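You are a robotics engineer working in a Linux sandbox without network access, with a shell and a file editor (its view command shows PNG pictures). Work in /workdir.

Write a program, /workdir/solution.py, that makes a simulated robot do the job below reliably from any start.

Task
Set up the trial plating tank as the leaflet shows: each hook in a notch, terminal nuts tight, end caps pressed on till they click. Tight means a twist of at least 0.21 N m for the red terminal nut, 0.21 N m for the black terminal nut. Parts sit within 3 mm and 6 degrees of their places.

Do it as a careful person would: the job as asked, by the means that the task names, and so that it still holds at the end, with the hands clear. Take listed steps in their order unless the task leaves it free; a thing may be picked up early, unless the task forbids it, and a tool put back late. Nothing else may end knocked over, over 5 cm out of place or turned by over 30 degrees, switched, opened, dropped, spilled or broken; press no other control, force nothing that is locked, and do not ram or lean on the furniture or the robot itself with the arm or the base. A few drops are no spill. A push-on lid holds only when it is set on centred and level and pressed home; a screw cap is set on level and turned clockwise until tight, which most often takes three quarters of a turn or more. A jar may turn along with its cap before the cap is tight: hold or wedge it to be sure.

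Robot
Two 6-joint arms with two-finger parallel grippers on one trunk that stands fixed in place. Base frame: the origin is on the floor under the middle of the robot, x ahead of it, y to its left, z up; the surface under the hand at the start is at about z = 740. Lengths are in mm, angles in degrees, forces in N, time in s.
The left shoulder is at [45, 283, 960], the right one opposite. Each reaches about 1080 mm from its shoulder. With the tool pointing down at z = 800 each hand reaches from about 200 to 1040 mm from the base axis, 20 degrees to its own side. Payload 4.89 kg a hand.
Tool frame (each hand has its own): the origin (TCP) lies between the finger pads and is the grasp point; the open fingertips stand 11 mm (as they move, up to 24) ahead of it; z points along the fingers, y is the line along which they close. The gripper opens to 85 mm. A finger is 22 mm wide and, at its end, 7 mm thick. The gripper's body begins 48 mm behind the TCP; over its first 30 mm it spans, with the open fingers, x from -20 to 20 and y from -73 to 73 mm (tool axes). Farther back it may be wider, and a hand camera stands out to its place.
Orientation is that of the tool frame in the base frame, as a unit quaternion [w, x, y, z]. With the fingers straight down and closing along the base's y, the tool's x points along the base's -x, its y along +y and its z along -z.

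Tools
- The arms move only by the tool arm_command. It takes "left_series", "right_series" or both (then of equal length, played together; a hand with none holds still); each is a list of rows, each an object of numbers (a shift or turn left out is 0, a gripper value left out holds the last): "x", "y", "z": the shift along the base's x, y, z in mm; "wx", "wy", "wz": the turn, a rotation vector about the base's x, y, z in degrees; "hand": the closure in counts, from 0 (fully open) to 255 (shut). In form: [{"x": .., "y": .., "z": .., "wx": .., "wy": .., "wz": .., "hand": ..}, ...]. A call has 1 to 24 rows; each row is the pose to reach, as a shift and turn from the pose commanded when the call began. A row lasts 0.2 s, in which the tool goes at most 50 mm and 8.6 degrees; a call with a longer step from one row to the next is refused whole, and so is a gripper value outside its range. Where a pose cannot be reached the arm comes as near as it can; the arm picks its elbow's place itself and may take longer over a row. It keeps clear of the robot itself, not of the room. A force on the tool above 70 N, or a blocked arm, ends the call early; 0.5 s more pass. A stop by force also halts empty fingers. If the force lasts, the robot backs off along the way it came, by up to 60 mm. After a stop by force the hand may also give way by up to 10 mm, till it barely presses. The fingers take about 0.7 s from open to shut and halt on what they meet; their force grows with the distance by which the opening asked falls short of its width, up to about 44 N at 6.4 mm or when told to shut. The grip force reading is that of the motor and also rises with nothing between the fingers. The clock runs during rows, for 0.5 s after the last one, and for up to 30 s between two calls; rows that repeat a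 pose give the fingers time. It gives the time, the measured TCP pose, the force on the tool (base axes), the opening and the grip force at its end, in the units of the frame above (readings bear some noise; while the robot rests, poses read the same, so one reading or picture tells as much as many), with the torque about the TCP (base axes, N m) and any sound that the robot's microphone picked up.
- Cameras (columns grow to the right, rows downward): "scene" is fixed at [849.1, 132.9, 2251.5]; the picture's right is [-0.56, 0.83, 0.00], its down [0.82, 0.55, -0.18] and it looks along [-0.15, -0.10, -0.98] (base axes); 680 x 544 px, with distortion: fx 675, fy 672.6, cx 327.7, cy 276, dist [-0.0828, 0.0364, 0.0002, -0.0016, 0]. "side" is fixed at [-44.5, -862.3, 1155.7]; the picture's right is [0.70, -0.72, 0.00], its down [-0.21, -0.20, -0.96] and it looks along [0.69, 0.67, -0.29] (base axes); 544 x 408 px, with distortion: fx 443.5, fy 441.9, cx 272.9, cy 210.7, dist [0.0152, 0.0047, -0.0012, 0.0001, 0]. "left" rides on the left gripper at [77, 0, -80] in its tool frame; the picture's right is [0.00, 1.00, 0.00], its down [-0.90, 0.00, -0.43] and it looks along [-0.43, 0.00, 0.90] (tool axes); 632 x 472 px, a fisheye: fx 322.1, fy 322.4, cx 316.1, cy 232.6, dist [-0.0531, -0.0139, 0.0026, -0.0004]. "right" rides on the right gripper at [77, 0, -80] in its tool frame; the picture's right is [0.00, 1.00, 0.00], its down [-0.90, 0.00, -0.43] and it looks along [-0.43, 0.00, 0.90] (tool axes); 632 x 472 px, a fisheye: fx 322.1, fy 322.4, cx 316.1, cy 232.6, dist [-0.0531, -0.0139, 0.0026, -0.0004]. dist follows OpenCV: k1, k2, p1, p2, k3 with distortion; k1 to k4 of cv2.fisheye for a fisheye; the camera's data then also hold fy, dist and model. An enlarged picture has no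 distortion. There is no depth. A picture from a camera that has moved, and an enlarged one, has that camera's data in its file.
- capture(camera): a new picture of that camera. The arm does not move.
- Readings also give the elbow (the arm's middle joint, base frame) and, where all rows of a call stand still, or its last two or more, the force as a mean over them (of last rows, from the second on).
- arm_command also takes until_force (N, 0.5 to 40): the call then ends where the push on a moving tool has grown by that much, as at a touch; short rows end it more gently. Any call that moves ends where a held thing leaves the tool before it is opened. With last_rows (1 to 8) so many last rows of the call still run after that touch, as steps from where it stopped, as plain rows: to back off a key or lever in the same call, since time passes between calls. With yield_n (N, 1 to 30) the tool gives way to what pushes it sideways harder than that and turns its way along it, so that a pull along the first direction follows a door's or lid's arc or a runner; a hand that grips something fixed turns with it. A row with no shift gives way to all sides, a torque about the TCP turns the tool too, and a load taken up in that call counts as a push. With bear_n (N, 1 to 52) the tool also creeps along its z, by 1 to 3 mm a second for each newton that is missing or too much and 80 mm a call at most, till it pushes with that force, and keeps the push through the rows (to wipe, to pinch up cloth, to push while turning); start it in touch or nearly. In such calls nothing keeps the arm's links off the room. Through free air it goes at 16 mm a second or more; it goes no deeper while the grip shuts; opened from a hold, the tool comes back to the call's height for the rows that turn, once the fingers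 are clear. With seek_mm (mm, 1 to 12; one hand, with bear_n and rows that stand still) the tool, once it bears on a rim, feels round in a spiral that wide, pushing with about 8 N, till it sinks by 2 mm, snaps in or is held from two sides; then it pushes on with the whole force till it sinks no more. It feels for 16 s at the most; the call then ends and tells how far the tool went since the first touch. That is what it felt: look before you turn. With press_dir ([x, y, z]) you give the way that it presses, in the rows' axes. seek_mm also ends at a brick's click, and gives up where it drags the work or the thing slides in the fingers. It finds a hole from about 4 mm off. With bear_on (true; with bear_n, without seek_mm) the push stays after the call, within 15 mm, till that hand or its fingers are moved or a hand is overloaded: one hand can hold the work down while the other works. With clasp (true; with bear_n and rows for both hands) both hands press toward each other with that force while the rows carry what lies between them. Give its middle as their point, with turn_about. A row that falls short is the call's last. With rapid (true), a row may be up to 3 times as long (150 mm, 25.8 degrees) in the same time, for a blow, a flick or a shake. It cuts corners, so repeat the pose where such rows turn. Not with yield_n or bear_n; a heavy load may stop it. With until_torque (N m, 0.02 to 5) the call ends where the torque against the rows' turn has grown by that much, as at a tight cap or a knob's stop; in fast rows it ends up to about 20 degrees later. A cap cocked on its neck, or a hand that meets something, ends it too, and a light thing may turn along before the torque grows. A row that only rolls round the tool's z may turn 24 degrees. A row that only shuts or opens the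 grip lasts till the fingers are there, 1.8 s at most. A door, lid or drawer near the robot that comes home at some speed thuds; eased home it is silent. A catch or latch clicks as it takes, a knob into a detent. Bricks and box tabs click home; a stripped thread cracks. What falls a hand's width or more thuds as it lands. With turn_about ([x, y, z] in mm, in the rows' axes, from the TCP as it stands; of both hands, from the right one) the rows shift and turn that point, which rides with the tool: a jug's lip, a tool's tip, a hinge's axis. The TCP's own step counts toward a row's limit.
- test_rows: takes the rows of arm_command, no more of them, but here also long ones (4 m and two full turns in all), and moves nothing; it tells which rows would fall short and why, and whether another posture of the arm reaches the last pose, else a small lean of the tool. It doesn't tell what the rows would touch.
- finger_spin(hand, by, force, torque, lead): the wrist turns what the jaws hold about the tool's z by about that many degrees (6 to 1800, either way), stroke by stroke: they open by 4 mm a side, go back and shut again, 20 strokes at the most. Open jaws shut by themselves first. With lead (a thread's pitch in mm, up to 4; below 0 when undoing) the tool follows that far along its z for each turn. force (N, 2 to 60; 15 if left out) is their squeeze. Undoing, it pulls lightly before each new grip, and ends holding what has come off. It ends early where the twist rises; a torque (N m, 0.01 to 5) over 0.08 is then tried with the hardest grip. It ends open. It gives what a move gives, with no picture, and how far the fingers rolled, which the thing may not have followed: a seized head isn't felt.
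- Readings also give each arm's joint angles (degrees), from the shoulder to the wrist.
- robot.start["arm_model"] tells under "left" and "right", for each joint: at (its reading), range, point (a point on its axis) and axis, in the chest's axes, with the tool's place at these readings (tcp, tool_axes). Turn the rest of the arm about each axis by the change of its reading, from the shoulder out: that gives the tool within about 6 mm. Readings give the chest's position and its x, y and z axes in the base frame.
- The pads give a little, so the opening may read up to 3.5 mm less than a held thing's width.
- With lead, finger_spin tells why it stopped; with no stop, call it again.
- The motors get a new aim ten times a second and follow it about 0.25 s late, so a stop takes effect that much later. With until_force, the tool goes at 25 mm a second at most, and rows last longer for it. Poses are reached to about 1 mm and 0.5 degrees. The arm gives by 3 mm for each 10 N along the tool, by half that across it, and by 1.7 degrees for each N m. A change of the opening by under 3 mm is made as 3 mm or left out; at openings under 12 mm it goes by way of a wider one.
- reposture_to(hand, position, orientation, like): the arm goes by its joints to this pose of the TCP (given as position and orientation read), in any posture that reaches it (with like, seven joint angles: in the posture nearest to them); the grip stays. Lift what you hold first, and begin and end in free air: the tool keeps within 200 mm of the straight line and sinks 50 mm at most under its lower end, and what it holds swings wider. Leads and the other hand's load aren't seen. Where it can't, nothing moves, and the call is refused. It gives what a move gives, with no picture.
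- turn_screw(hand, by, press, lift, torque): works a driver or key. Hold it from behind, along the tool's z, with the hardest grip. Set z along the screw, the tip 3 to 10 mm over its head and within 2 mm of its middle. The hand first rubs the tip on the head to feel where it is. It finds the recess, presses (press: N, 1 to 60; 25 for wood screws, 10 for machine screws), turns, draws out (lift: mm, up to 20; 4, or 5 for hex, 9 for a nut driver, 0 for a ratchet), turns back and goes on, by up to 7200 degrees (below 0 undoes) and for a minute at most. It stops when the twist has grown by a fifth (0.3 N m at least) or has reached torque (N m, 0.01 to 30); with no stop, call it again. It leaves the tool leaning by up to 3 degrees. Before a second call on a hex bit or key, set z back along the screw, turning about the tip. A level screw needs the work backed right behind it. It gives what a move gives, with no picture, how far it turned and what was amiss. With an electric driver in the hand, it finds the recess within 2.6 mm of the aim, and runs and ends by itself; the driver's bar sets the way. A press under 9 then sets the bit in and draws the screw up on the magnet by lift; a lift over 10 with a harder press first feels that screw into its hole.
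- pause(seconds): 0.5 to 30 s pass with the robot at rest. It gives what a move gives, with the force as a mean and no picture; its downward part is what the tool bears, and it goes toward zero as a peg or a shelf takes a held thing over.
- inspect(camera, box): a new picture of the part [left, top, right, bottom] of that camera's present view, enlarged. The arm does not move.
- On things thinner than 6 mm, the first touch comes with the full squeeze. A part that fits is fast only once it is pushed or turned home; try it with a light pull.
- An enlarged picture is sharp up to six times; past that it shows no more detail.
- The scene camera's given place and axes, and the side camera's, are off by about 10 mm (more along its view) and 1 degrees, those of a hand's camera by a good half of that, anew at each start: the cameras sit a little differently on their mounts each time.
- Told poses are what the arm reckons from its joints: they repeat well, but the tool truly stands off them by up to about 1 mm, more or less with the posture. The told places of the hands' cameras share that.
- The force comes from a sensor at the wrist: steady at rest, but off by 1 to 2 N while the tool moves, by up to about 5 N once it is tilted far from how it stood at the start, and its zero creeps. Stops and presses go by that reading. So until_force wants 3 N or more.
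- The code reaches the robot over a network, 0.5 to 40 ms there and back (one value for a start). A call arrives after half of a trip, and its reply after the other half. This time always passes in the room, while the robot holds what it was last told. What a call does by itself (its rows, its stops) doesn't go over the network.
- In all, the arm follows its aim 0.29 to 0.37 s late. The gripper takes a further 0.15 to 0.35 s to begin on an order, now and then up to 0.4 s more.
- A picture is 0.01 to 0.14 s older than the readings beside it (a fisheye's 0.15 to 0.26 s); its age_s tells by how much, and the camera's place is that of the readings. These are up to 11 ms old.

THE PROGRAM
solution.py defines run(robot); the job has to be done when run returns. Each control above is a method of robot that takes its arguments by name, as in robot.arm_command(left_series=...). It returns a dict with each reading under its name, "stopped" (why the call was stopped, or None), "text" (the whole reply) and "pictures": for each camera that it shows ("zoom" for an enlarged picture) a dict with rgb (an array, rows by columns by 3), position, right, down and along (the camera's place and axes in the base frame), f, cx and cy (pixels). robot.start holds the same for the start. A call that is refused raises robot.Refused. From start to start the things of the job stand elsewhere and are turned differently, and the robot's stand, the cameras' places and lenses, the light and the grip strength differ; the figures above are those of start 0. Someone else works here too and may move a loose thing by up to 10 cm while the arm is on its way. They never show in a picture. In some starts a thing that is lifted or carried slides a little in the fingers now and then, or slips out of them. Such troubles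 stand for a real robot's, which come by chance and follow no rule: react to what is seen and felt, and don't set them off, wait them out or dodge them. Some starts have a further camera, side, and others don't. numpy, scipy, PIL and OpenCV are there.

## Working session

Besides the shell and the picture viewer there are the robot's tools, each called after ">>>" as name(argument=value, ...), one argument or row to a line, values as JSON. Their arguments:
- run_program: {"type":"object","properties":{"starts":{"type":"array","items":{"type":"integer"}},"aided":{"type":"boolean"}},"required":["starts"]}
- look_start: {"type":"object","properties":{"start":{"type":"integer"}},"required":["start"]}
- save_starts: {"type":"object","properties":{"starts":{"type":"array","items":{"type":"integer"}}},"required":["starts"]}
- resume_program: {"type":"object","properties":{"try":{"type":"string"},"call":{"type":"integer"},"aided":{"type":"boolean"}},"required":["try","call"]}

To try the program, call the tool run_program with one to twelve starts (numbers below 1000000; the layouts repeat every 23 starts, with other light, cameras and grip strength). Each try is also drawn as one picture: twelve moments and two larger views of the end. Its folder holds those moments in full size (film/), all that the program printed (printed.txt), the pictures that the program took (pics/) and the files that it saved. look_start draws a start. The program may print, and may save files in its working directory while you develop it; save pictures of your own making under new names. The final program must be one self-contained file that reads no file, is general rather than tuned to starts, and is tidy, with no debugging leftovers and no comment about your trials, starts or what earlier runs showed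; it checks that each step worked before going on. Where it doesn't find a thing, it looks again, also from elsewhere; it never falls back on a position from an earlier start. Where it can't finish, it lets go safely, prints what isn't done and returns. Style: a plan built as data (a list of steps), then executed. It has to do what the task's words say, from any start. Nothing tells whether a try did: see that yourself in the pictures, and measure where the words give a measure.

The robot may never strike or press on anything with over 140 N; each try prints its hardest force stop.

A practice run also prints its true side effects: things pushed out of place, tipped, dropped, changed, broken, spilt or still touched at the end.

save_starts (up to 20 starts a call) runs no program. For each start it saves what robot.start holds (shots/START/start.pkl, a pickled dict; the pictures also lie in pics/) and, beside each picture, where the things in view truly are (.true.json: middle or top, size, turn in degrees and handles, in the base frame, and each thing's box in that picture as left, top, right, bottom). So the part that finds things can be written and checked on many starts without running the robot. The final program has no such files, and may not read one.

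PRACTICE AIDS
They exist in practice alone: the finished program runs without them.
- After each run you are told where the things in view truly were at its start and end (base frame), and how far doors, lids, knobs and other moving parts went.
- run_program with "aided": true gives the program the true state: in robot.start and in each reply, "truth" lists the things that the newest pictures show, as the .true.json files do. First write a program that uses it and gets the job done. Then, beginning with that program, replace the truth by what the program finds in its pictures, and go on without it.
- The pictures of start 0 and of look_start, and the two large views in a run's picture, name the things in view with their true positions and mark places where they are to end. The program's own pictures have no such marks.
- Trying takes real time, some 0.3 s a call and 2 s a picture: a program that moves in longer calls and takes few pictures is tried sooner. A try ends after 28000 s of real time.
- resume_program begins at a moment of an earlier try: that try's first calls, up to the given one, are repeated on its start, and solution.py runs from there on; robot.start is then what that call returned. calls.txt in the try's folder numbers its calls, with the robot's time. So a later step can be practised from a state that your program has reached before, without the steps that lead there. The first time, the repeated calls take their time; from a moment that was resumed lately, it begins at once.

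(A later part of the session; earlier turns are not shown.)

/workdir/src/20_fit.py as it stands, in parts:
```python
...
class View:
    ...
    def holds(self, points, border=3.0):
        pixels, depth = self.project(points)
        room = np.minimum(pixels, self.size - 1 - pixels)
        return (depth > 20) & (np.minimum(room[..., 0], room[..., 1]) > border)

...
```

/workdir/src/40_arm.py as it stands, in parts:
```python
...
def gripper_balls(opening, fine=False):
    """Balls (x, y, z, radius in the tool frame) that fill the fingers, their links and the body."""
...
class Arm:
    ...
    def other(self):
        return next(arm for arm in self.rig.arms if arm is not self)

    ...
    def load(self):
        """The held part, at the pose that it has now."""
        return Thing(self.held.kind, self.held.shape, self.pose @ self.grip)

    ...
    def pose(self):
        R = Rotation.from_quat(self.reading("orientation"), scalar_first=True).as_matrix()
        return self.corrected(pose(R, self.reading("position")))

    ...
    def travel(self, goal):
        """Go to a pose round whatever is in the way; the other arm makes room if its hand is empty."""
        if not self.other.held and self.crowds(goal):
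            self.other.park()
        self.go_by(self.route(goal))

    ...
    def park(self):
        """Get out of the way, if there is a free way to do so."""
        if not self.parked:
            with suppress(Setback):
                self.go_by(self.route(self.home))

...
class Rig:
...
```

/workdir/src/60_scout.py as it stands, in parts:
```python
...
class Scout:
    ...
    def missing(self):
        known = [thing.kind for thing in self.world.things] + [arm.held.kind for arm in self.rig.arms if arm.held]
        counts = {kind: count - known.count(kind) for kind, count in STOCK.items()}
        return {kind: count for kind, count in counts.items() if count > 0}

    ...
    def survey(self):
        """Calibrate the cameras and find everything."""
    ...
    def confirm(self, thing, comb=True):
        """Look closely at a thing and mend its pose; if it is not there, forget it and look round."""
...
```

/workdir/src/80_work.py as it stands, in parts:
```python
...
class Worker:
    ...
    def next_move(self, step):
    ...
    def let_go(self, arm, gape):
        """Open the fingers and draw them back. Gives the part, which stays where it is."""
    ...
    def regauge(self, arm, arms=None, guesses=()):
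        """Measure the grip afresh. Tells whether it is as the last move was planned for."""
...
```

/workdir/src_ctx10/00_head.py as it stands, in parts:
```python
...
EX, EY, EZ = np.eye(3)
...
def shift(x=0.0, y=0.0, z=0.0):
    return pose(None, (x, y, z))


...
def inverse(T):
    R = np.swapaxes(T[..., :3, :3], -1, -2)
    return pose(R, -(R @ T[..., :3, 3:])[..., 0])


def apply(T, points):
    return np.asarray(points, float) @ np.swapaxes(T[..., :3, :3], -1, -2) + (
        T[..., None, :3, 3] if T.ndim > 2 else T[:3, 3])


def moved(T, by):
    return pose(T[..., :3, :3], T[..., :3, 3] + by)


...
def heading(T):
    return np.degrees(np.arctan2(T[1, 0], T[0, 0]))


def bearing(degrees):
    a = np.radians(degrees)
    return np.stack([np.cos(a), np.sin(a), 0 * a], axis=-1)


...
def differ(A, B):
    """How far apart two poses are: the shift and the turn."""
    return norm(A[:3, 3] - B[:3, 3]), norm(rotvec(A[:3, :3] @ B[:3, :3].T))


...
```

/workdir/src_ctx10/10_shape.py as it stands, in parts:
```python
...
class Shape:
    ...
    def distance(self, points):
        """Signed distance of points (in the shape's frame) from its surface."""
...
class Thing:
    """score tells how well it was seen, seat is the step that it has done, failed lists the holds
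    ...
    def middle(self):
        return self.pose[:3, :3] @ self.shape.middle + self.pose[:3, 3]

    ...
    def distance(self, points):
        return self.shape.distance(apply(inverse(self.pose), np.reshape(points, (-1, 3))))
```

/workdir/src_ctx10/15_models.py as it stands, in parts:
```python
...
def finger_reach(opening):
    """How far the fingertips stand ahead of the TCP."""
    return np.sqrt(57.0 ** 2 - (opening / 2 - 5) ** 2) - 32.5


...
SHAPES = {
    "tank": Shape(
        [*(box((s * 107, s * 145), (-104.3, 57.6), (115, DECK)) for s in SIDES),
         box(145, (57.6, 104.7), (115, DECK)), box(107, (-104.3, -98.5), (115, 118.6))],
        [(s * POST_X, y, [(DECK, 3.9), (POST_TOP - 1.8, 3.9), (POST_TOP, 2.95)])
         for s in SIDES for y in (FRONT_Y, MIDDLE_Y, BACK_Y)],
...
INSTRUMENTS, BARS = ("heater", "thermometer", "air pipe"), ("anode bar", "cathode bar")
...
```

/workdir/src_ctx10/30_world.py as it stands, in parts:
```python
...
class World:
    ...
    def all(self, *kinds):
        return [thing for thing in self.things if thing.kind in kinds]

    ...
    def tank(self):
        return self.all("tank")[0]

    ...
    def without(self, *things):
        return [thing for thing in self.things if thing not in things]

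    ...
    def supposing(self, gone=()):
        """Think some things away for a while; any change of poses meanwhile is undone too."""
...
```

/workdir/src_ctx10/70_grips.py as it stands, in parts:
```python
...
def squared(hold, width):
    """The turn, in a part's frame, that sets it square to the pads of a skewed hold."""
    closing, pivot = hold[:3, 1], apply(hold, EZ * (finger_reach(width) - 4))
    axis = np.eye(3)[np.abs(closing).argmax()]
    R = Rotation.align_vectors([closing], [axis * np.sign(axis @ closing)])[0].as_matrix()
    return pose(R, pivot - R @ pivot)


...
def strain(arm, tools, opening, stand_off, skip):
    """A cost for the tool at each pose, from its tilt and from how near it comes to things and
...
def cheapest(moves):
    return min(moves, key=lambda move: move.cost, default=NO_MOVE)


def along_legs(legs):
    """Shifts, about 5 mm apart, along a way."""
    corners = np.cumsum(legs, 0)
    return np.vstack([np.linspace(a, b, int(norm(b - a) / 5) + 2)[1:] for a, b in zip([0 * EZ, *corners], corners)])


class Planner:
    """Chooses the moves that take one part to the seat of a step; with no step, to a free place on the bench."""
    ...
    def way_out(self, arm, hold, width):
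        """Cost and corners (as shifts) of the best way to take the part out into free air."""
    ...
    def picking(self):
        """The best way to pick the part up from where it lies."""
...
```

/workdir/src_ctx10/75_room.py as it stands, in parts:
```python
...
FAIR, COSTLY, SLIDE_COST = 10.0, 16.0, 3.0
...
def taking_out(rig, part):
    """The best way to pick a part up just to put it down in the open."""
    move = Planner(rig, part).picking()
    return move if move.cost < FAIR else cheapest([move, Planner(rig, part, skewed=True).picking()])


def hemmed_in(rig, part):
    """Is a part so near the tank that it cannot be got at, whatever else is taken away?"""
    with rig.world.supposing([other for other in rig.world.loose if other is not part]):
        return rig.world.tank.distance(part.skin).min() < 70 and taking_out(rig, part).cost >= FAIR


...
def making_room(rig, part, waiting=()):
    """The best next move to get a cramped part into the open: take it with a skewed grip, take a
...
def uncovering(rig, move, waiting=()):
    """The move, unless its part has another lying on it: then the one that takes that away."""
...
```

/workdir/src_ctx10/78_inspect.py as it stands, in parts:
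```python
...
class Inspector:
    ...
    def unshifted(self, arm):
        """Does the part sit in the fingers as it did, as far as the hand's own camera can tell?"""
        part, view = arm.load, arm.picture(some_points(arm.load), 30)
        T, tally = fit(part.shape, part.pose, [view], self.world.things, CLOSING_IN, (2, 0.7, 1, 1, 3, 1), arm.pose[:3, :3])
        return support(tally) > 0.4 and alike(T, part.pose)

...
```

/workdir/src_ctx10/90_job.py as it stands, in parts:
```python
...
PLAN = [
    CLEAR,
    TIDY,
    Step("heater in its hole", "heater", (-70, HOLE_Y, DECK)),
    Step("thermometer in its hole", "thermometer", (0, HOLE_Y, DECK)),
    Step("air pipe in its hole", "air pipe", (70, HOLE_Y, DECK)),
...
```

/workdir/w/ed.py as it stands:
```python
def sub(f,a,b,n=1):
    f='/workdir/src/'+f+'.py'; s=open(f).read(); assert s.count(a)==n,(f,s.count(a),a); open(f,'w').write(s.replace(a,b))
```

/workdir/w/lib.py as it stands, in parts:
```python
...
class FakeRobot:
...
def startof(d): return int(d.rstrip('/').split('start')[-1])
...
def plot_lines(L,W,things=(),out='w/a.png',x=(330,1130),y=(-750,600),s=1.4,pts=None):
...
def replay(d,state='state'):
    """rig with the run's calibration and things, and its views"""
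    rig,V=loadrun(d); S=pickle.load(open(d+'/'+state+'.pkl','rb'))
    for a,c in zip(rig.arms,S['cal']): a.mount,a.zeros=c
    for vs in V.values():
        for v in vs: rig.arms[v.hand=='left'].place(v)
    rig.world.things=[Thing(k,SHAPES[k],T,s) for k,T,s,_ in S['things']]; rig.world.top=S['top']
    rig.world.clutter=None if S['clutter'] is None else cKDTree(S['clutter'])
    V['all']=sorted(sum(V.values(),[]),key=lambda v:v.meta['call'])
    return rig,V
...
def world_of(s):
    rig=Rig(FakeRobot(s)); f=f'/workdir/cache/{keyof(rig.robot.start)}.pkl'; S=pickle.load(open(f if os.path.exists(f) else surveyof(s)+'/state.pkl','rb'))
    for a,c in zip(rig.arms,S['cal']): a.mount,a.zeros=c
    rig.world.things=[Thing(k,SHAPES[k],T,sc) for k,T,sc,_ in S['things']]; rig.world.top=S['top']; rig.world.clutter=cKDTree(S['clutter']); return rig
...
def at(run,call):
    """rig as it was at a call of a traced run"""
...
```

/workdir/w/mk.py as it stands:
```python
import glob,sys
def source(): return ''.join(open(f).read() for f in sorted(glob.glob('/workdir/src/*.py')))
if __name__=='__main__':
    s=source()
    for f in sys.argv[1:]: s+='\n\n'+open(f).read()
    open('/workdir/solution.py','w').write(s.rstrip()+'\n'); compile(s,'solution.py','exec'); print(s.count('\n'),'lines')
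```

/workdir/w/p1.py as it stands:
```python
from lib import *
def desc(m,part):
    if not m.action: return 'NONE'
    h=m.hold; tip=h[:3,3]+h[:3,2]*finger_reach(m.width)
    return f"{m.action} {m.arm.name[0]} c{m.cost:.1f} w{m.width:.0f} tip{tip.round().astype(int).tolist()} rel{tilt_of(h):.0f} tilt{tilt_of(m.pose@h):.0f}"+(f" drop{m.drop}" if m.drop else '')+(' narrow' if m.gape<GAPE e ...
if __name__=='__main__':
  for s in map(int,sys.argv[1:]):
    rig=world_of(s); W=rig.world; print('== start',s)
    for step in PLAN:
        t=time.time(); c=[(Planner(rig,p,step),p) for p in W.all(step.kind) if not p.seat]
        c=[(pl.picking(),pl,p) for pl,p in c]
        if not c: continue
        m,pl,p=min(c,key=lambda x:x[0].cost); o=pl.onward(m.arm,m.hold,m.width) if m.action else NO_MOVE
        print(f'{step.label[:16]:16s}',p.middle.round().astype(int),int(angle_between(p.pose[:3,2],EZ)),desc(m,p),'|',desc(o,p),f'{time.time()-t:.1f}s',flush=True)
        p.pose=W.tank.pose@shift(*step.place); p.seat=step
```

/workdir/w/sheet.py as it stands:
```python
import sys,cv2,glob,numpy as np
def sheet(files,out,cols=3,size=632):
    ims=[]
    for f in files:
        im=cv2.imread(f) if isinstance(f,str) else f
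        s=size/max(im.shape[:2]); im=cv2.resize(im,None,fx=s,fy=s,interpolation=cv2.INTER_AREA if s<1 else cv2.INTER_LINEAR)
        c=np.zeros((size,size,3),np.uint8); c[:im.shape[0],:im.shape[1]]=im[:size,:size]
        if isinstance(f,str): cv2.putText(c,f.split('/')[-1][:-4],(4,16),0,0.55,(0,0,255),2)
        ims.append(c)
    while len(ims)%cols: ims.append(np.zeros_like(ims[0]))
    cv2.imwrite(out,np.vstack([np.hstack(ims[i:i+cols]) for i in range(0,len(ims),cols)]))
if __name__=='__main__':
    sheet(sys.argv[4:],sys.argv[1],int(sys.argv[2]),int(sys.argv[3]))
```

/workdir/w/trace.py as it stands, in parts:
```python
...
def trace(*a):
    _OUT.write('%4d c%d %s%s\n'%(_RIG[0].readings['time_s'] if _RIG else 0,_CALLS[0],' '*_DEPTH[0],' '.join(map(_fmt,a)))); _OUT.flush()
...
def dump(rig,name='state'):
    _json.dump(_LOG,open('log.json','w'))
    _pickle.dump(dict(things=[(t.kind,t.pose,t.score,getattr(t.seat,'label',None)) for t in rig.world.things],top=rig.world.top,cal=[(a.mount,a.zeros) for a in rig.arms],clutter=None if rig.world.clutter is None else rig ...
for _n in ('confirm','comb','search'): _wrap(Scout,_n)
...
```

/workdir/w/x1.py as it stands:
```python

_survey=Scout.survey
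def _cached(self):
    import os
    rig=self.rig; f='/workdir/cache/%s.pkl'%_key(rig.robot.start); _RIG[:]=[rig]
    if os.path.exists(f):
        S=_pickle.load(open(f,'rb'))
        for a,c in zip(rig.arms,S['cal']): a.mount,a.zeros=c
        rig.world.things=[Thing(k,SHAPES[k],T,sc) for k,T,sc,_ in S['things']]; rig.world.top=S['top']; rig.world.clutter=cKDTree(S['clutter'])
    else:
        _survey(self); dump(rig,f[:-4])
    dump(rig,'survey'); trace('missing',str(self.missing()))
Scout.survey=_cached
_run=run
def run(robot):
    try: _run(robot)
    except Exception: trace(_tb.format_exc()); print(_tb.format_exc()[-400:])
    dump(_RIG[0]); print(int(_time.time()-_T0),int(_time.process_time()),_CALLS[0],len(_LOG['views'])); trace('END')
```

```bash
cd /workdir && export OMP_NUM_THREADS=1 OPENBLAS_NUM_THREADS=1 && mkdir -p cache2 && python3 - <<'EOF'
import re
s=open('w/x1.py').read()
s=s.replace("/workdir/cache/","/workdir/cache2/").replace("        for a,c in zip(rig.arms,S['cal']): a.mount,a.zeros=c\n","        for a,c,k in zip(rig.arms,S['cal'],S['cast']): a.mount,a.zeros=c; a.cast[:]=k\n").replace("trace('missing',str(self.missing()))","trace('missing',str(self.missing()),[a.cast for a in rig.arms])")
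open('w/x1.py','w').write(s)
s=open('w/trace.py').read()
s=s.replace("cal=[(a.mount,a.zeros) for a in rig.arms],","cal=[(a.mount,a.zeros) for a in rig.arms],cast=[a.cast for a in rig.arms],")
open('w/trace.py','w').write(s)
s=open('w/lib.py').read()
s=s.replace("    for a,c in zip(rig.arms,S['cal']): a.mount,a.zeros=c\n    for vs in V.values():","    for a,c in zip(rig.arms,S['cal']): a.mount,a.zeros=c\n    for a,c in zip(rig.arms,S.get('cast',())): a.cast[:]=c\n    for vs in V.values():")
open('w/lib.py','w').write(s)
EOF
cat w/x2.py | head -30
cat > w/q8.py <<'EOF'
from p1 import *
for s in map(int,sys.argv[1:]):
    rig=world_of(s); W=rig.world
    for step in PLAN[2:8]:
        c=[(Planner(rig,p,step),p) for p in W.all(step.kind) if not p.seat]
        if step.kind in BARS:
            c=[(pl.picking(),pl,p) for pl,p in c]
            m,pl,p=min(c,key=lambda x:x[0].cost)
            sh=W.all('shelf')[0]; cr=W.all('cradle')
            print(s,step.label[:7],'shelf',apply(inverse(sh.pose),p.middle).round(),'z',p.pose[2,2].round(2),'head',round(heading(p.pose)),'cr',apply(inverse(cr[0].pose),p.middle).round() if cr else None,desc(m,p),flush=True)
        else: p=c[0][1]
        p.pose=W.tank.pose@shift(*step.place); p.seat=step
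EOF
cd w; python3 q8.py 0 3 4 7 15 13 14 17
```

```text
def run(robot):
    import glob
    cfg=_json.load(open('/workdir/w/resume.json')); import os
    s=int(os.getcwd().split('start')[-1].split('_')[0]); c=cfg[str(s)]
    d='/workdir/runs/'+c['run']; now=robot.start
    class R:
        Refused=robot.Refused; start=_pickle.load(open(f'/workdir/shots/{s%23}/start.pkl','rb'))
        def __getattr__(self,n): return getattr(robot,n)
    rig=Rig(R()); _RIG[:]=[rig]; f=open(d+'/snaps.pkl','rb'); S=None
    while True:
        try: x=_pickle.load(f)
        except EOFError: break
        if x['call']>c['call']: break
        if 'things' in x: S=x
        last=x
    base=_pickle.load(open(d+'/survey.pkl','rb')); rig.world.top=base['top']; rig.world.clutter=cKDTree(base['clutter'])
    def mk(t): return Thing(t['kind'],SHAPES[t['kind']],t['pose'],t['score'],None if t['seat'] is None else PLAN[t['seat']],False,t['failed'],t['rests'],t['home'])
    rig.world.things=[mk(t) for t in S['things']]; rig.readings=last['readings']; _CALLS[0]=c['call']
    for a,cal,h in zip(rig.arms,base['cal'],last['arms']):
        a.mount,a.zeros=cal; a.held=None if h[0] is None else mk(h[0]); a.grip,a.width,a.firm=h[1:]
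    rig.rested=False; rig.rest(); dump(rig,'survey')
    scout=Scout(rig); worker=Worker(rig,scout); worker.cramped=[]
    try:
        if 'drop' in c:
            a=worker.carrier; L=a.load; goal=apply(rig.world.tank.pose,c['drop'])
            a.travel(moved(a.pose,goal-L.middle)); a.spread(a.width+25); rig.call('pause',seconds=1); a.spread(0)
        for step in PLAN[2:c.get('to',99)]: worker.do(step)
    except (Setback,Impasse) as t: print('Stopped',t)
    except Exception: trace(_tb.format_exc()); print(_tb.format_exc()[-400:])
0 front a shelf [-156.  226.   22.] z 1.0 head 4 cr None pick r c0.8 w13 tip[0, 0, -3] rel0 tilt0
0 cathode shelf [-159.  451.    8.] z 1.0 head -5 cr None pick l c1.3 w13 tip[1, 0, 4] rel15 tilt15
0 back an shelf [-153.  184.   21.] z 1.0 head 4 cr None pick r c0.8 w13 tip[0, 0, -3] rel0 tilt0
3 front a shelf [-237.  237.   20.] z 1.0 head 177 cr None pick l c0.8 w13 tip[0, 0, -3] rel0 tilt4
3 cathode shelf [-90. 291.   9.] z 1.0 head -1 cr None pick l c2.3 w13 tip[23, 0, 4] rel15 tilt15
3 back an shelf [-91. 178.  23.] z 1.0 head 178 cr None pick l c10.9 w13 tip[-66, 0, 4] rel15 tilt15 narrow
4 front a shelf [-159.  238.   23.] z 1.0 head 180 cr None pick l c0.9 w13 tip[0, 0, -3] rel0 tilt1
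4 cathode shelf [-132.  309.    9.] z 1.0 head -1 cr None pick l c4.1 w13 tip[24, 0, 7] rel30 tilt30
4 back an shelf [-289.  191.   21.] z 1.0 head -178 cr None pick l c2.1 w13 tip[9, 0, 2] rel30 tilt35
7 front a shelf [-180.  233.   23.] z 1.0 head -178 cr None pick r c0.8 w13 tip[0, 0, -3] rel0 tilt0
7 cathode shelf [-181.  275.   23.] z 1.0 head 2 cr None pick r c1.0 w13 tip[0, 0, -3] rel0 tilt1
7 back an shelf [-179.  191.   23.] z 1.0 head 2 cr None pick r c7.6 w13 tip[-65, 0, 7] rel45 tilt45
15 front a shelf [-170.  226.   22.] z 1.0 head -4 cr None pick l c0.8 w13 tip[0, 0, -3] rel0 tilt0
15 cathode shelf [-176.  429.    8.] z 1.0 head -180 cr None pick l c7.9 w13 tip[65, 0, 7] rel45 tilt45
15 back an shelf [-358.  130.    8.] z 1.0 head -89 cr None pick l c1.1 w13 tip[2, 0, 1] rel15 tilt15
13 front a shelf [-131.  249.   22.] z 1.0 head 172 cr None pick r c0.9 w13 tip[0, 0, -3] rel0 tilt1
13 cathode shelf [-125.  291.   22.] z 1.0 head 172 cr None pick l c1.0 w13 tip[0, 0, -3] rel0 tilt0
13 back an shelf [-137.  207.   22.] z 1.0 head -8 cr None pick l c6.7 w13 tip[-58, 0, 0] rel45 tilt45
14 front a shelf [-154.  242.   23.] z 1.0 head 1 cr None pick l c0.8 w13 tip[0, 0, -3] rel0 tilt1
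14 cathode shelf [-212.  449.    8.] z 1.0 head -2 cr None pick l c3.3 w13 tip[-12, 0, 7] rel45 tilt45
14 back an shelf [-154.  200.   23.] z 1.0 head -179 cr None pick r c6.9 w13 tip[24, 0, 7] rel60 tilt60
17 front a shelf [-208.  234.   22.] z 1.0 head 179 cr None pick r c0.8 w13 tip[0, 0, -3] rel0 tilt0
17 cathode shelf [-207.  275.   22.] z 1.0 head -2 cr None pick l c1.0 w13 tip[0, 0, -3] rel0 tilt0
17 back an shelf [-210.  192.   22.] z 1.0 head 179 cr None pick l c6.4 w13 tip[31, 0, 0] rel45 tilt45
```

```bash
cd /workdir/w && export OMP_NUM_THREADS=1 OPENBLAS_NUM_THREADS=1 && cat > e11b.py <<'EOF'
from ed import sub
sub('75_room','''def fishing(rig, part, step):
''','''def centring(rig, move):
    """The move, unless it lifts a bar so far from its middle that it would swing: then one that
    just draws the bar along, so that its middle comes to where the fingers can get."""
    world, bar = rig.world, move.part
    if move.action != "pick" or bar.kind not in BARS or bar.pose[2, 2] < 0.9 or bar.middle[2] > world.top + 30:
        return move
    off = apply(move.hold, EZ * finger_reach(move.width))[0]
    for run in (45, 30) if abs(off) > 33 and len(bar.failed) < 3 else ():
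        legs = [2 * EZ, run * np.sign(off) * bar.pose[:3, 0], -2 * EZ]
        shifts, gaps = along_legs(legs), partial(world.clearance, radii=0, skip=[bar], far=2, bench=False, clutter=False)
        if (np.isfinite(strain(move.arm, moved(bar.pose @ move.hold, shifts), move.width + move.gape, None, [bar])).all()
                and gaps(bar.skin + shifts[:, None]).min() > min(gaps(bar.skin), 0) - 1):
            return replace(move, action="draw", way_out=np.cumsum(legs, 0))
    return move


def fishing(rig, part, step):
''')
sub('00_head','from functools import cache, cached_property','from functools import cache, cached_property, partial')
sub('70_grips','pick, seat, pass, rest or slide it.','pick, seat, pass, rest, draw or slide it.')
sub('80_work','''        self.actions = {"pick": self.pick, "pass": self.hand_over, "rest": self.put_down, "seat": self.seat, "slide": self.slide}
''','''        self.actions = {"pick": self.pick, "draw": self.pick, "pass": self.hand_over, "rest": self.put_down,
                        "seat": self.seat, "slide": self.slide}
''')
sub('80_work','move = uncovering(self.rig, self.next_move(due))','move = centring(self.rig, uncovering(self.rig, self.next_move(due)))')
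sub('80_work','''        if arm.held and (move.skewed or not self.inspector.unshifted(arm)):
            self.regauge(arm, guesses=[arm.load.pose @ squared(move.hold, arm.width)])
''','''        if arm.held and move.action == "draw":
            self.let_go(arm, move.gape).failed.append(move.hold)
            self.scout.confirm(part)
        elif arm.held and (move.skewed or not self.inspector.unshifted(arm)):
            self.regauge(arm, guesses=[arm.load.pose @ squared(move.hold, arm.width)])
            if part.kind in BARS and differ(part.pose, arm.load.pose)[1] > 10:
                self.lift_clear(arm)

    def lift_clear(self, arm):
        """A bar that has swung in the fingers still leans on its far end: raise it till it hangs."""
        arm.other.park()
        arm.travel(moved(arm.pose, 120 * EZ))
        self.regauge(arm)
''')
EOF
python3 e11b.py && cat >> lib.py <<'EOF'
def world_run(d):
    d=glob.glob('/workdir/runs/'+d)[-1]; rig=Rig(FakeRobot(startof(d))); S=pickle.load(open(d+'/survey.pkl','rb'))
    for a,c in zip(rig.arms,S['cal']): a.mount,a.zeros=c
    rig.world.things=[Thing(k,SHAPES[k],T,sc) for k,T,sc,_ in S['things']]; rig.world.top=S['top']; rig.world.clutter=cKDTree(S['clutter']); return rig
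def latest():
    seen={}
    for d in sorted(glob.glob('/workdir/runs/0[2-9]*')):
        if os.path.exists(d+'/survey.pkl') and int(d.split('/')[-1][:3]) not in (23,25,26): seen[startof(d)%23]=d.split('/')[-1]
    return seen
EOF
cat > q8.py <<'EOF'
from p1 import *
L=latest()
for s in map(int,sys.argv[1:]):
    rig=world_run(L[s]); W=rig.world
    for step in PLAN[2:8]:
        c=[(Planner(rig,p,step),p) for p in W.all(step.kind) if not p.seat]
        if step.kind in BARS:
          for it in range(5):
            c=[(Planner(rig,p,step).picking(),p) for p in W.all(step.kind) if not p.seat]
            m,p=min(c,key=lambda x:x[0].cost); m=centring(rig,m)
            cr=W.all('cradle')
            if m.cost>3 or it: print(L[s],step.label[:7],'cr',apply(inverse(cr[0].pose),p.middle).round() if cr else None,desc(m,p),flush=True)
            if m.action!='draw': break
            p.pose=moved(p.pose,m.way_out[-1]); p.failed.append(m.hold)
        else: p=c[0][1]
        p.pose=W.tank.pose@shift(*step.place); p.seat=step
EOF
python3 lib.py; python3 q8.py 0 3 4 7 15 13 14 17 1 2 5 6 8 9 10 11 12 16 18 19 20 21 22
```

```text
024_start49 cathode cr [  3. -70.   7.] pick l c3.6 w13 tip[-24, 0, 7] rel15 tilt15
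024_start49 back an cr [-0. 42. 21.] pick l c11.0 w13 tip[-66, 0, 5] rel15 tilt15 narrow
024_start50 cathode cr [-27. -72.   7.] NONE
024_start53 back an cr None draw r c7.4 w13 tip[-64, 0, 6] rel45 tilt45
024_start53 back an cr None pick r c4.6 w13 tip[-12, 0, 7] rel45 tilt45
027_start61 cathode cr [-18. 202.   7.] draw l c7.7 w13 tip[-64, 0, 6] rel45 tilt45
027_start61 cathode cr [-63. 199.   7.] pick l c2.8 w13 tip[-22, 0, 4] rel30 tilt30
027_start59 back an cr [-0. 44. 22.] pick r c6.9 w13 tip[24, 0, 7] rel60 tilt60
027_start60 cathode cr [-55. 207.   7.] pick l c3.3 w13 tip[12, 0, 7] rel45 tilt45
027_start60 back an cr [  0. -43.  22.] pick r c6.9 w13 tip[24, 0, 7] rel60 tilt60
027_start63 back an cr None pick l c6.0 w13 tip[24, 0, 7] rel45 tilt45
024_start47 back an cr [ 0. 44. 22.] pick l c3.7 w13 tip[-24, 0, 7] rel30 tilt30
024_start48 back an cr [ -27. -196.    8.] pick l c3.9 w13 tip[-23, 0, 5] rel30 tilt30
024_start51 back an cr [201. 191.   8.] pick r c3.3 w13 tip[-22, 0, 4] rel30 tilt30
024_start52 back an cr [  0. -44.  22.] NONETraceback (most recent call last):
  File "/workdir/w/q8.py", line 15, in <module>
    else: p=c[0][1]
            ~^^^
IndexError: list index out of range
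```

```bash
cd /workdir/w && export OMP_NUM_THREADS=1 OPENBLAS_NUM_THREADS=1 && python3 tr.py '024_start49' 4 6 | cut -c1-600; python3 tr.py '024_start50' 3 6 | cut -c1-600;  python3 tr.py '024_start52' 3 6 | cut -c1-600; cat > q9.py <<'EOF'
from p1 import *
rig=world_run('024_start49'); W=rig.world
for step in PLAN[2:8]:
    c=[(Planner(rig,p,step).picking(),p) for p in W.all(step.kind) if not p.seat]
    m,p=min(c,key=lambda x:x[0].cost)
    if step is PLAN[7]: break
    p.pose=W.tank.pose@shift(*step.place); p.seat=step
bar=p; off=-1
for run in (45,30,20):
    legs=[2*EZ,run*off*bar.pose[:3,0],-2*EZ]; sh=along_legs(legs)
    print(strain(m.arm,moved(bar.pose@m.hold,sh),m.width+m.gape,None,[bar]).round(1))
    print([(t.kind,round(float(t.distance(bar.skin+sh[:,None]).min()),1),round(float(t.distance(bar.skin).min()),1)) for t in W.without(bar) if t.distance(bar.skin+sh[:,None]).min()<3])
plot_lines([],[],W.things,'a.png',x=(450,1100),y=(-100,650),s=1.2,pts=apply(bar.pose@m.hold,gripper_balls(20,True)[:,:3]))
EOF
python3 q9.py
```

```text
024_start49  #4 ks<c491 arm_command stopped in row 20 (left hand): the held thing left the tool; the commanded pose is now the measured one><c491 the left arm did not get there (stopped in row 20 (left hand): the held thing left the tool; the commanded pos><LOAD left 0.00 13.20 <cathode bar [581,28,915] z[-0.0,-0.0,1.0] s0.00>>(SEARCH)(comb)[[<cathode bar [647,44,833] z[0.45,-0.76,0.47] s0.54>]] khs0, #5 k<t12:5><t8:4>(cf)<c582 the anode bar did not come free> k<t12:5><t8:2>(cf)<c604 the anode bar did not come free> k<t8:47><t8:63>(cf(comb)[[<anode bar [683,208,762] z[-0.0,0.0,1.0] s0.65>]] no
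024_start50  #3 ks1, #4 k<g2 0.21 0.39 [2.7,-3.6,-6.9,3.7,-4.3,3.3] n20>r(cf) ks0, #5 k<sight F 0.11 n25>(cf(comb)[[<anode bar [571,161,758] z[-0.08,0.0,1.0] s0.62>]] no) k<unshi F 0.07 n27><g2 0.18 0.64 [16.2,-0.7,-30.2,-0.0,-46.2,0.6] n28>hs1, #6 ks8,T
024_start52  #3 ks1, #4 ks2, #5 k<shut 13.90><g2 0.21 0.69 [-0.5,1.0,0.4,5.2,-0.1,4.5] n25>r(cf) ks1, #6 ks9,T
[1.1 0.1 0.1 0.9 inf inf inf inf inf inf inf inf]
[('cradle', -0.7, -0.6)]
[1.1 0.1 0.1 0.7 inf inf inf inf inf]
[('cradle', -0.7, -0.6)]
[1.1 0.1 0.1 0.4 inf inf inf]
[('cradle', -0.6, -0.6)]
```

View /workdir/w/a.png

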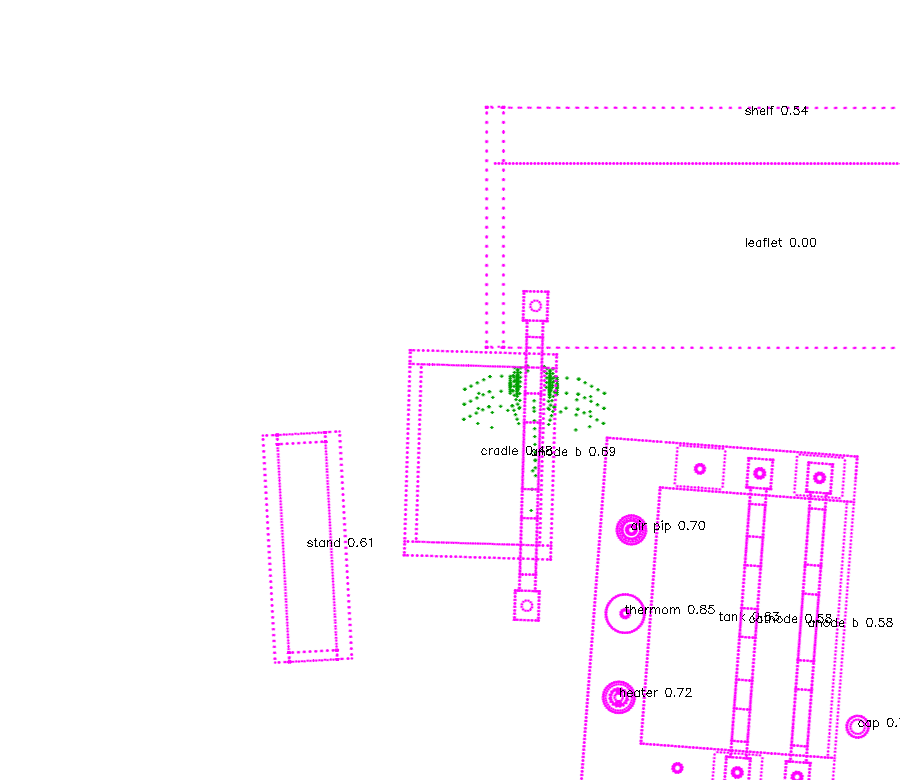

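```bash
cd /workdir/w && python3 tr.py '024_start49' 5 5 | cut -c1-1800; grep -n "> pick\|> put_down\|> hand_over\|> seat" ../runs/024_start49/trace.txt | grep "anode bar" | cut -c1-200
```

```text
024_start49  #5 k<t12:5><t8:4>(cf)<c582 the anode bar did not come free> k<t12:5><t8:2>(cf)<c604 the anode bar did not come free> k<t8:47><t8:63>(cf(comb)[[<anode bar [683,208,762] z[-0.0,0.0,1.0] s0.65>]] no)<c652 the anode bar did not come free> kr(cf) ks0,
78: 741 c450 > pick pick anode bar l c0.8 w13 tip[0, 0, -3] rel0 tilt4 at[575, 267, 750] front anode bar
81: 767 c463 > seat seat anode bar l c0.0 w13 tip[0, 0, -2] rel0 tilt0 at[578, -23, 863] front anode bar
110: 941 c558 > pick pick anode bar l c9.5 w13 tip[-66, 0, 5] rel15 tilt15 at[721, 208, 754] narrow back anode bar
117: 986 c582 > pick pick anode bar l c9.3 w13 tip[-67, 0, 1] rel15 tilt15 at[722, 207, 754] back anode bar
124:1024 c604 > pick pick anode bar l c11.2 w13 tip[-66, 0, 4] rel15 tilt15 at[722, 207, 755] back anode bar
133:1101 c652 > pick pick anode bar l c7.0 w15 tip[0, -1, 3] rel7 tilt8 at[683, 208, 754] back anode bar
136:1140 c669 > put_down rest anode bar l c4.6 w14 tip[0, -1, 4] rel5 tilt5 at[400, 300, 741] back anode bar
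140:1172 c684 > pick pick anode bar l c1.0 w13 tip[-2, 0, 1] rel15 tilt15 at[400, 300, 741] back anode bar
143:1191 c696 > seat seat anode bar l c0.1 w13 tip[-1, 0, 2] rel15 tilt15 at[585, 76, 863] back anode bar
```

```bash
cd /workdir/w && export OMP_NUM_THREADS=1 OPENBLAS_NUM_THREADS=1 && cat > q9.py <<'EOF'
from lib import *
d='/workdir/runs/024_start49'
rig,V=replay(d,'survey'); W=rig.world; cr=W.all('cradle')[0]
vs=[v for v in V['all'] if 586<v.meta['call']<668 and v.holds(cr.middle[None],10)[0]]
print([v.meta['call'] for v in vs])
ims=[cv2.resize(v.rgb[:,:,::-1],(500,500)) for v in vs[::max(1,len(vs)//6)][:6]]
cv2.imwrite('a.png',np.vstack([np.hstack(ims[:3]),np.hstack(ims[3:6])]))
EOF
python3 q9.py
```

```text
[598, 601, 604, 608, 622, 625, 628, 631, 634, 637, 640, 643, 646, 649, 652, 656]
```

View /workdir/w/a.png

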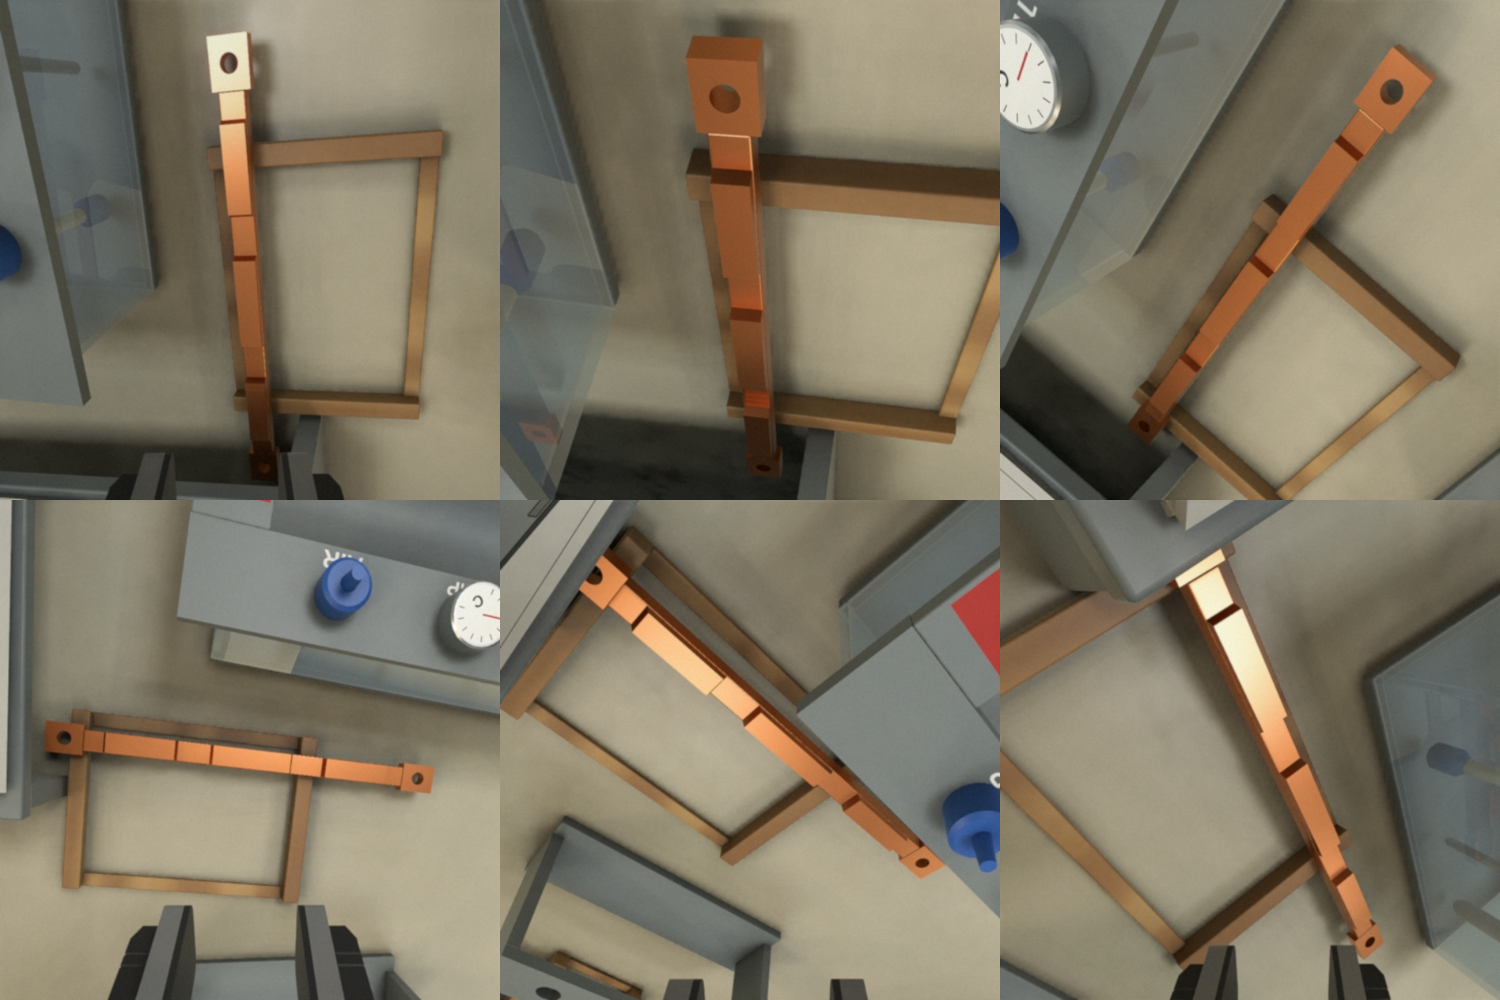

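```bash
cd /workdir/w && export OMP_NUM_THREADS=1 OPENBLAS_NUM_THREADS=1 && python3 - <<'EOF'
s=open('/workdir/src/75_room.py').read()
a=s.index('def centring'); b=s.index('def fishing')
s=s[:a]+'''def swings(move):
    """Does the move lift a bar so far from its middle that it would swing in the fingers?"""
    return move.action == "pick" and move.part.kind in BARS and abs(apply(move.hold, EZ * finger_reach(move.width))[0]) > 33


def centring(rig, move):
    """The move, unless its bar would swing: then one that just draws the bar to where its middle can be got at."""
    world, bar, draws = rig.world, move.part, []
    if not swings(move) or bar.pose[2, 2] < 0.9 or bar.middle[2] > world.top + 30 or len(bar.failed) > 2:
        return move
    gaps = partial(world.clearance, radii=0, skip=[bar], far=2, bench=False, clutter=False)
    for run, way in itertools.product((45, 30), bearing(heading(bar.pose) + np.arange(0, 360, 90))):
        legs = [2 * EZ, run * way, -2 * EZ]
        shifts = along_legs(legs)
        if (np.isfinite(strain(move.arm, moved(bar.pose @ move.hold, shifts), move.width + move.gape, None, [bar])).all()
                and gaps(bar.skin + shifts[:, None]).min() > min(gaps(bar.skin), 0) - 1):
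            with world.supposing():
                bar.pose = moved(bar.pose, run * way)
                after = Planner(rig, bar).picking()
            if not swings(after):
                draws.append(replace(move, cost=after.cost, action="draw", way_out=np.cumsum(legs, 0)))
    return cheapest(draws) if cheapest(draws).cost < COSTLY else move


'''+s[b:]
open('/workdir/src/75_room.py','w').write(s)
EOF
sed -i 's/m=centring(rig,m)/t=time.time(); m=centring(rig,m); t=time.time()-t/; s/desc(m,p),flush/desc(m,p),m.way_out[-1].round() if m.action else 0,round(t),flush/; s/else: p=c\[0\]\[1\]/elif not c: continue\n        else: p=c[0][1]/' q8.py; python3 lib.py; python3 q8.py 3 7 15 8 9 10 11 12 16 18 19 20 21 22
```

```text
024_start49 cathode cr [  3. -70.   7.] pick l c3.6 w13 tip[-24, 0, 7] rel15 tilt15 [ 0.  0. 70.] 0
024_start49 back an cr [-0. 42. 21.] pick l c11.0 w13 tip[-66, 0, 5] rel15 tilt15 narrow [-90.   3. 120.] 0
024_start53 back an cr None draw r c5.5 w13 tip[-64, 0, 6] rel45 tilt45 [-1. 45.  0.] 3
024_start53 back an cr None pick r c0.8 w13 tip[0, 0, -3] rel0 tilt1 [ 0.  0. 70.] 0
027_start61 cathode cr [-18. 202.   7.] draw l c5.8 w13 tip[-64, 0, 6] rel45 tilt45 [-0. 45.  0.] 1
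027_start61 cathode cr [-21. 247.   7.] pick l c1.3 w13 tip[-1, 0, 4] rel15 tilt15 [ 0.  0. 70.] 0
024_start54 cathode cr [-113.  -91.    7.] pick l c6.0 w13 tip[-26, 0, 13] rel165 tilt15 [ 0.  0. 70.] 0
027_start55 back an cr [-0. 43. 22.] pick r c7.8 w13 tip[33, 0, 4] rel60 tilt60 [-112.    0.   70.] 0
027_start62 cathode cr [-83.  96.   9.] pick l c6.0 w13 tip[25, 0, 9] rel150 tilt30 [ 0.  0. 70.] 0
027_start64 back an cr [  0. -44.  21.] pick l c4.4 w13 tip[19, 0, -2] rel30 tilt30 [ 0.  0. 70.] 0
022_start45 back an cr [-0. 44. 21.] pick r c3.5 w13 tip[5, 0, 0] rel45 tilt45 [-92.  -3.  97.] 0
```

```bash
cd /workdir/w && export OMP_NUM_THREADS=1 OPENBLAS_NUM_THREADS=1 && cat > q9.py <<'EOF'
from p1 import *
rig=world_run('024_start49'); W=rig.world
bar=[b for b in W.all('anode bar') if b.middle[0]>700][0]
print('at start',desc(taking_out(rig,bar),0),hemmed_in(rig,bar))
with W.supposing([o for o in W.loose if o is not bar]): print('alone',desc(taking_out(rig,bar),0))
for step in PLAN[2:8]:
    c=[(Planner(rig,p,step).picking(),p) for p in W.all(step.kind) if not p.seat]
    m,p=min(c,key=lambda x:x[0].cost)
    if step is PLAN[7]: break
    p.pose=W.tank.pose@shift(*step.place); p.seat=step
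t=time.time(); k=Planner(rig,p,skewed=True).picking(); print('skewed',desc(k,0),k.way_out,time.time()-t)
t=time.time(); k=making_room(rig,p); print(desc(k,0) if k.action!='slide' else (k.part.kind,k.cost,(k.pose-k.part.pose)[:2,3]),time.time()-t)
EOF
python3 q9.py; grep -n "" ../runs/024_start49/trace.txt | sed -n 110,136p | cut -c1-170
```

```text
at start pick l c6.6 w15 tip[-44, 0, 3] rel1 tilt0 False
alone pick l c6.6 w15 tip[-44, 0, 3] rel1 tilt0
skewed pick l c6.6 w15 tip[-44, 0, 3] rel1 tilt0 [[  0.     0.    50.  ]
 [-89.96   2.67  50.  ]
 [-89.96   2.67 120.  ]] 3.465510606765747
pick l c6.6 w15 tip[-44, 0, 3] rel1 tilt0 4.241120338439941
110: 941 c558 > pick pick anode bar l c9.5 w13 tip[-66, 0, 5] rel15 tilt15 at[721, 208, 754] narrow back anode bar
111: 956 c563  sight True 0.59 [-0.7, 0.3, 0.2] n25
112: 969 c570  touch 12 4.51
113: 972 c571  touch 8 4.47
114: 977 c573  > confirm <anode bar [722, 207, 766] z[-0.01, -0.01, 1.0] s0.69>
115: 986 c582  = confirm True
116: 986 c582 ! pick the anode bar did not come free
117: 986 c582 > pick pick anode bar l c9.3 w13 tip[-67, 0, 1] rel15 tilt15 at[722, 207, 754] back anode bar
118: 995 c586  sight True 0.61 [-0.5, -0.1, 0.2] n26
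119:1006 c592  touch 12 4.89
120:1009 c593  touch 8 1.68
121:1014 c595  > confirm <anode bar [722, 207, 763] z[-0.01, -0.01, 1.0] s0.64>
122:1024 c604  = confirm True
123:1024 c604 ! pick the anode bar did not come free
124:1024 c604 > pick pick anode bar l c11.2 w13 tip[-66, 0, 4] rel15 tilt15 at[722, 207, 755] back anode bar
125:1031 c608  sight True 0.62 [-0.5, -0.0, 0.2] n27
126:1050 c616  touch 8 46.85
127:1051 c617  touch 8 63.38
128:1057 c619  > confirm <anode bar [677, 209, 806] z[-0.0, -0.02, 1.0] s0.65>
129:1076 c634   > comb [677.45, 208.58, 754.25] 110 None n5
130:1101 c652    = find [<anode bar [683, 208, 762] z[-0.0, 0.0, 1.0] s0.65>]
131:1101 c652  = confirm False
132:1101 c652 ! pick the anode bar did not come free
133:1101 c652 > pick pick anode bar l c7.0 w15 tip[0, -1, 3] rel7 tilt8 at[683, 208, 754] back anode bar
134:1115 c656  sight True 0.58 [0.5, -0.0, 0.3] n28
135:1140 c669  gauge 2 0.68 0.68 [-0.1, -0.5, -0.3, -3.1, -0.3, 1.6] n29
136:1140 c669 > put_down rest anode bar l c4.6 w14 tip[0, -1, 4] rel5 tilt5 at[400, 300, 741] back anode bar
```

```bash
cd /workdir/w && export OMP_NUM_THREADS=1 OPENBLAS_NUM_THREADS=1 && cat >> q9.py <<'EOF'
move=m; bar=p; world=W
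gaps = partial(world.clearance, radii=0, skip=[bar], far=2, bench=False, clutter=False)
for run, way in itertools.product((70,45, 30,20,11), bearing(heading(bar.pose) + np.arange(0, 360, 15))):
    legs = [2 * EZ, run * way, -2 * EZ]
    shifts = along_legs(legs)
    if (np.isfinite(strain(move.arm, moved(bar.pose @ move.hold, shifts), move.width + move.gape, None, [bar])).all()
            and gaps(bar.skin + shifts[:, None]).min() > min(gaps(bar.skin), 0) - 1):
        with world.supposing():
            bar.pose = moved(bar.pose, run * way)
            after = Planner(rig, bar).picking()
        print(run,(run*way).round(),desc(after,0))
EOF
python3 q9.py
```

```text
at start pick l c6.6 w15 tip[-44, 0, 3] rel1 tilt0 False
alone pick l c6.6 w15 tip[-44, 0, 3] rel1 tilt0
skewed pick l c6.6 w15 tip[-44, 0, 3] rel1 tilt0 [[  0.     0.    50.  ]
 [-89.96   2.67  50.  ]
 [-89.96   2.67 120.  ]] 3.532818078994751
pick l c6.6 w15 tip[-44, 0, 3] rel1 tilt0 4.003695487976074
30 [ 14. -26.   0.] pick r c9.2 w13 tip[-65, 0, 7] rel15 tilt15
20 [  9. -18.   0.] pick l c9.0 w13 tip[-66, 0, 5] rel15 tilt15
20 [ 14. -15.   0.] NONE
20 [11. 17.  0.] pick l c6.2 w13 tip[0, 0, -3] rel0 tilt1
20 [-9. 18.  0.] pick l c6.3 w13 tip[0, 0, -3] rel0 tilt1
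11 [  5. -10.   0.] pick l c8.7 w13 tip[-38, 0, 1] rel0 tilt1
11 [ 8. -8.  0.] pick l c9.0 w13 tip[-66, 0, 4] rel15 tilt15
11 [ 9. -6.  0.] pick l c9.0 w13 tip[-66, 0, 5] rel15 tilt15
11 [11. -3.  0.] pick l c9.1 w13 tip[-66, 0, 5] rel15 tilt15
11 [11. -0.  0.] pick l c9.1 w13 tip[-66, 0, 5] rel15 tilt15
11 [11.  3.  0.] pick l c9.1 w13 tip[-66, 0, 5] rel15 tilt15
11 [10.  5.  0.] pick l c7.1 w13 tip[2, 0, 1] rel15 tilt15
11 [8. 8. 0.] pick l c6.7 w13 tip[2, 0, 1] rel15 tilt15
11 [6. 9. 0.] pick l c6.7 w13 tip[0, 0, 7] rel15 tilt15
11 [ 3. 11.  0.] pick l c6.4 w13 tip[0, 0, 7] rel15 tilt15
11 [ 0. 11.  0.] pick l c6.4 w13 tip[0, 0, 7] rel15 tilt15
11 [-3. 11.  0.] pick l c6.5 w13 tip[0, 0, 7] rel15 tilt15
11 [-5. 10.  0.] pick l c6.6 w13 tip[-10, 0, 1] rel15 tilt15
```

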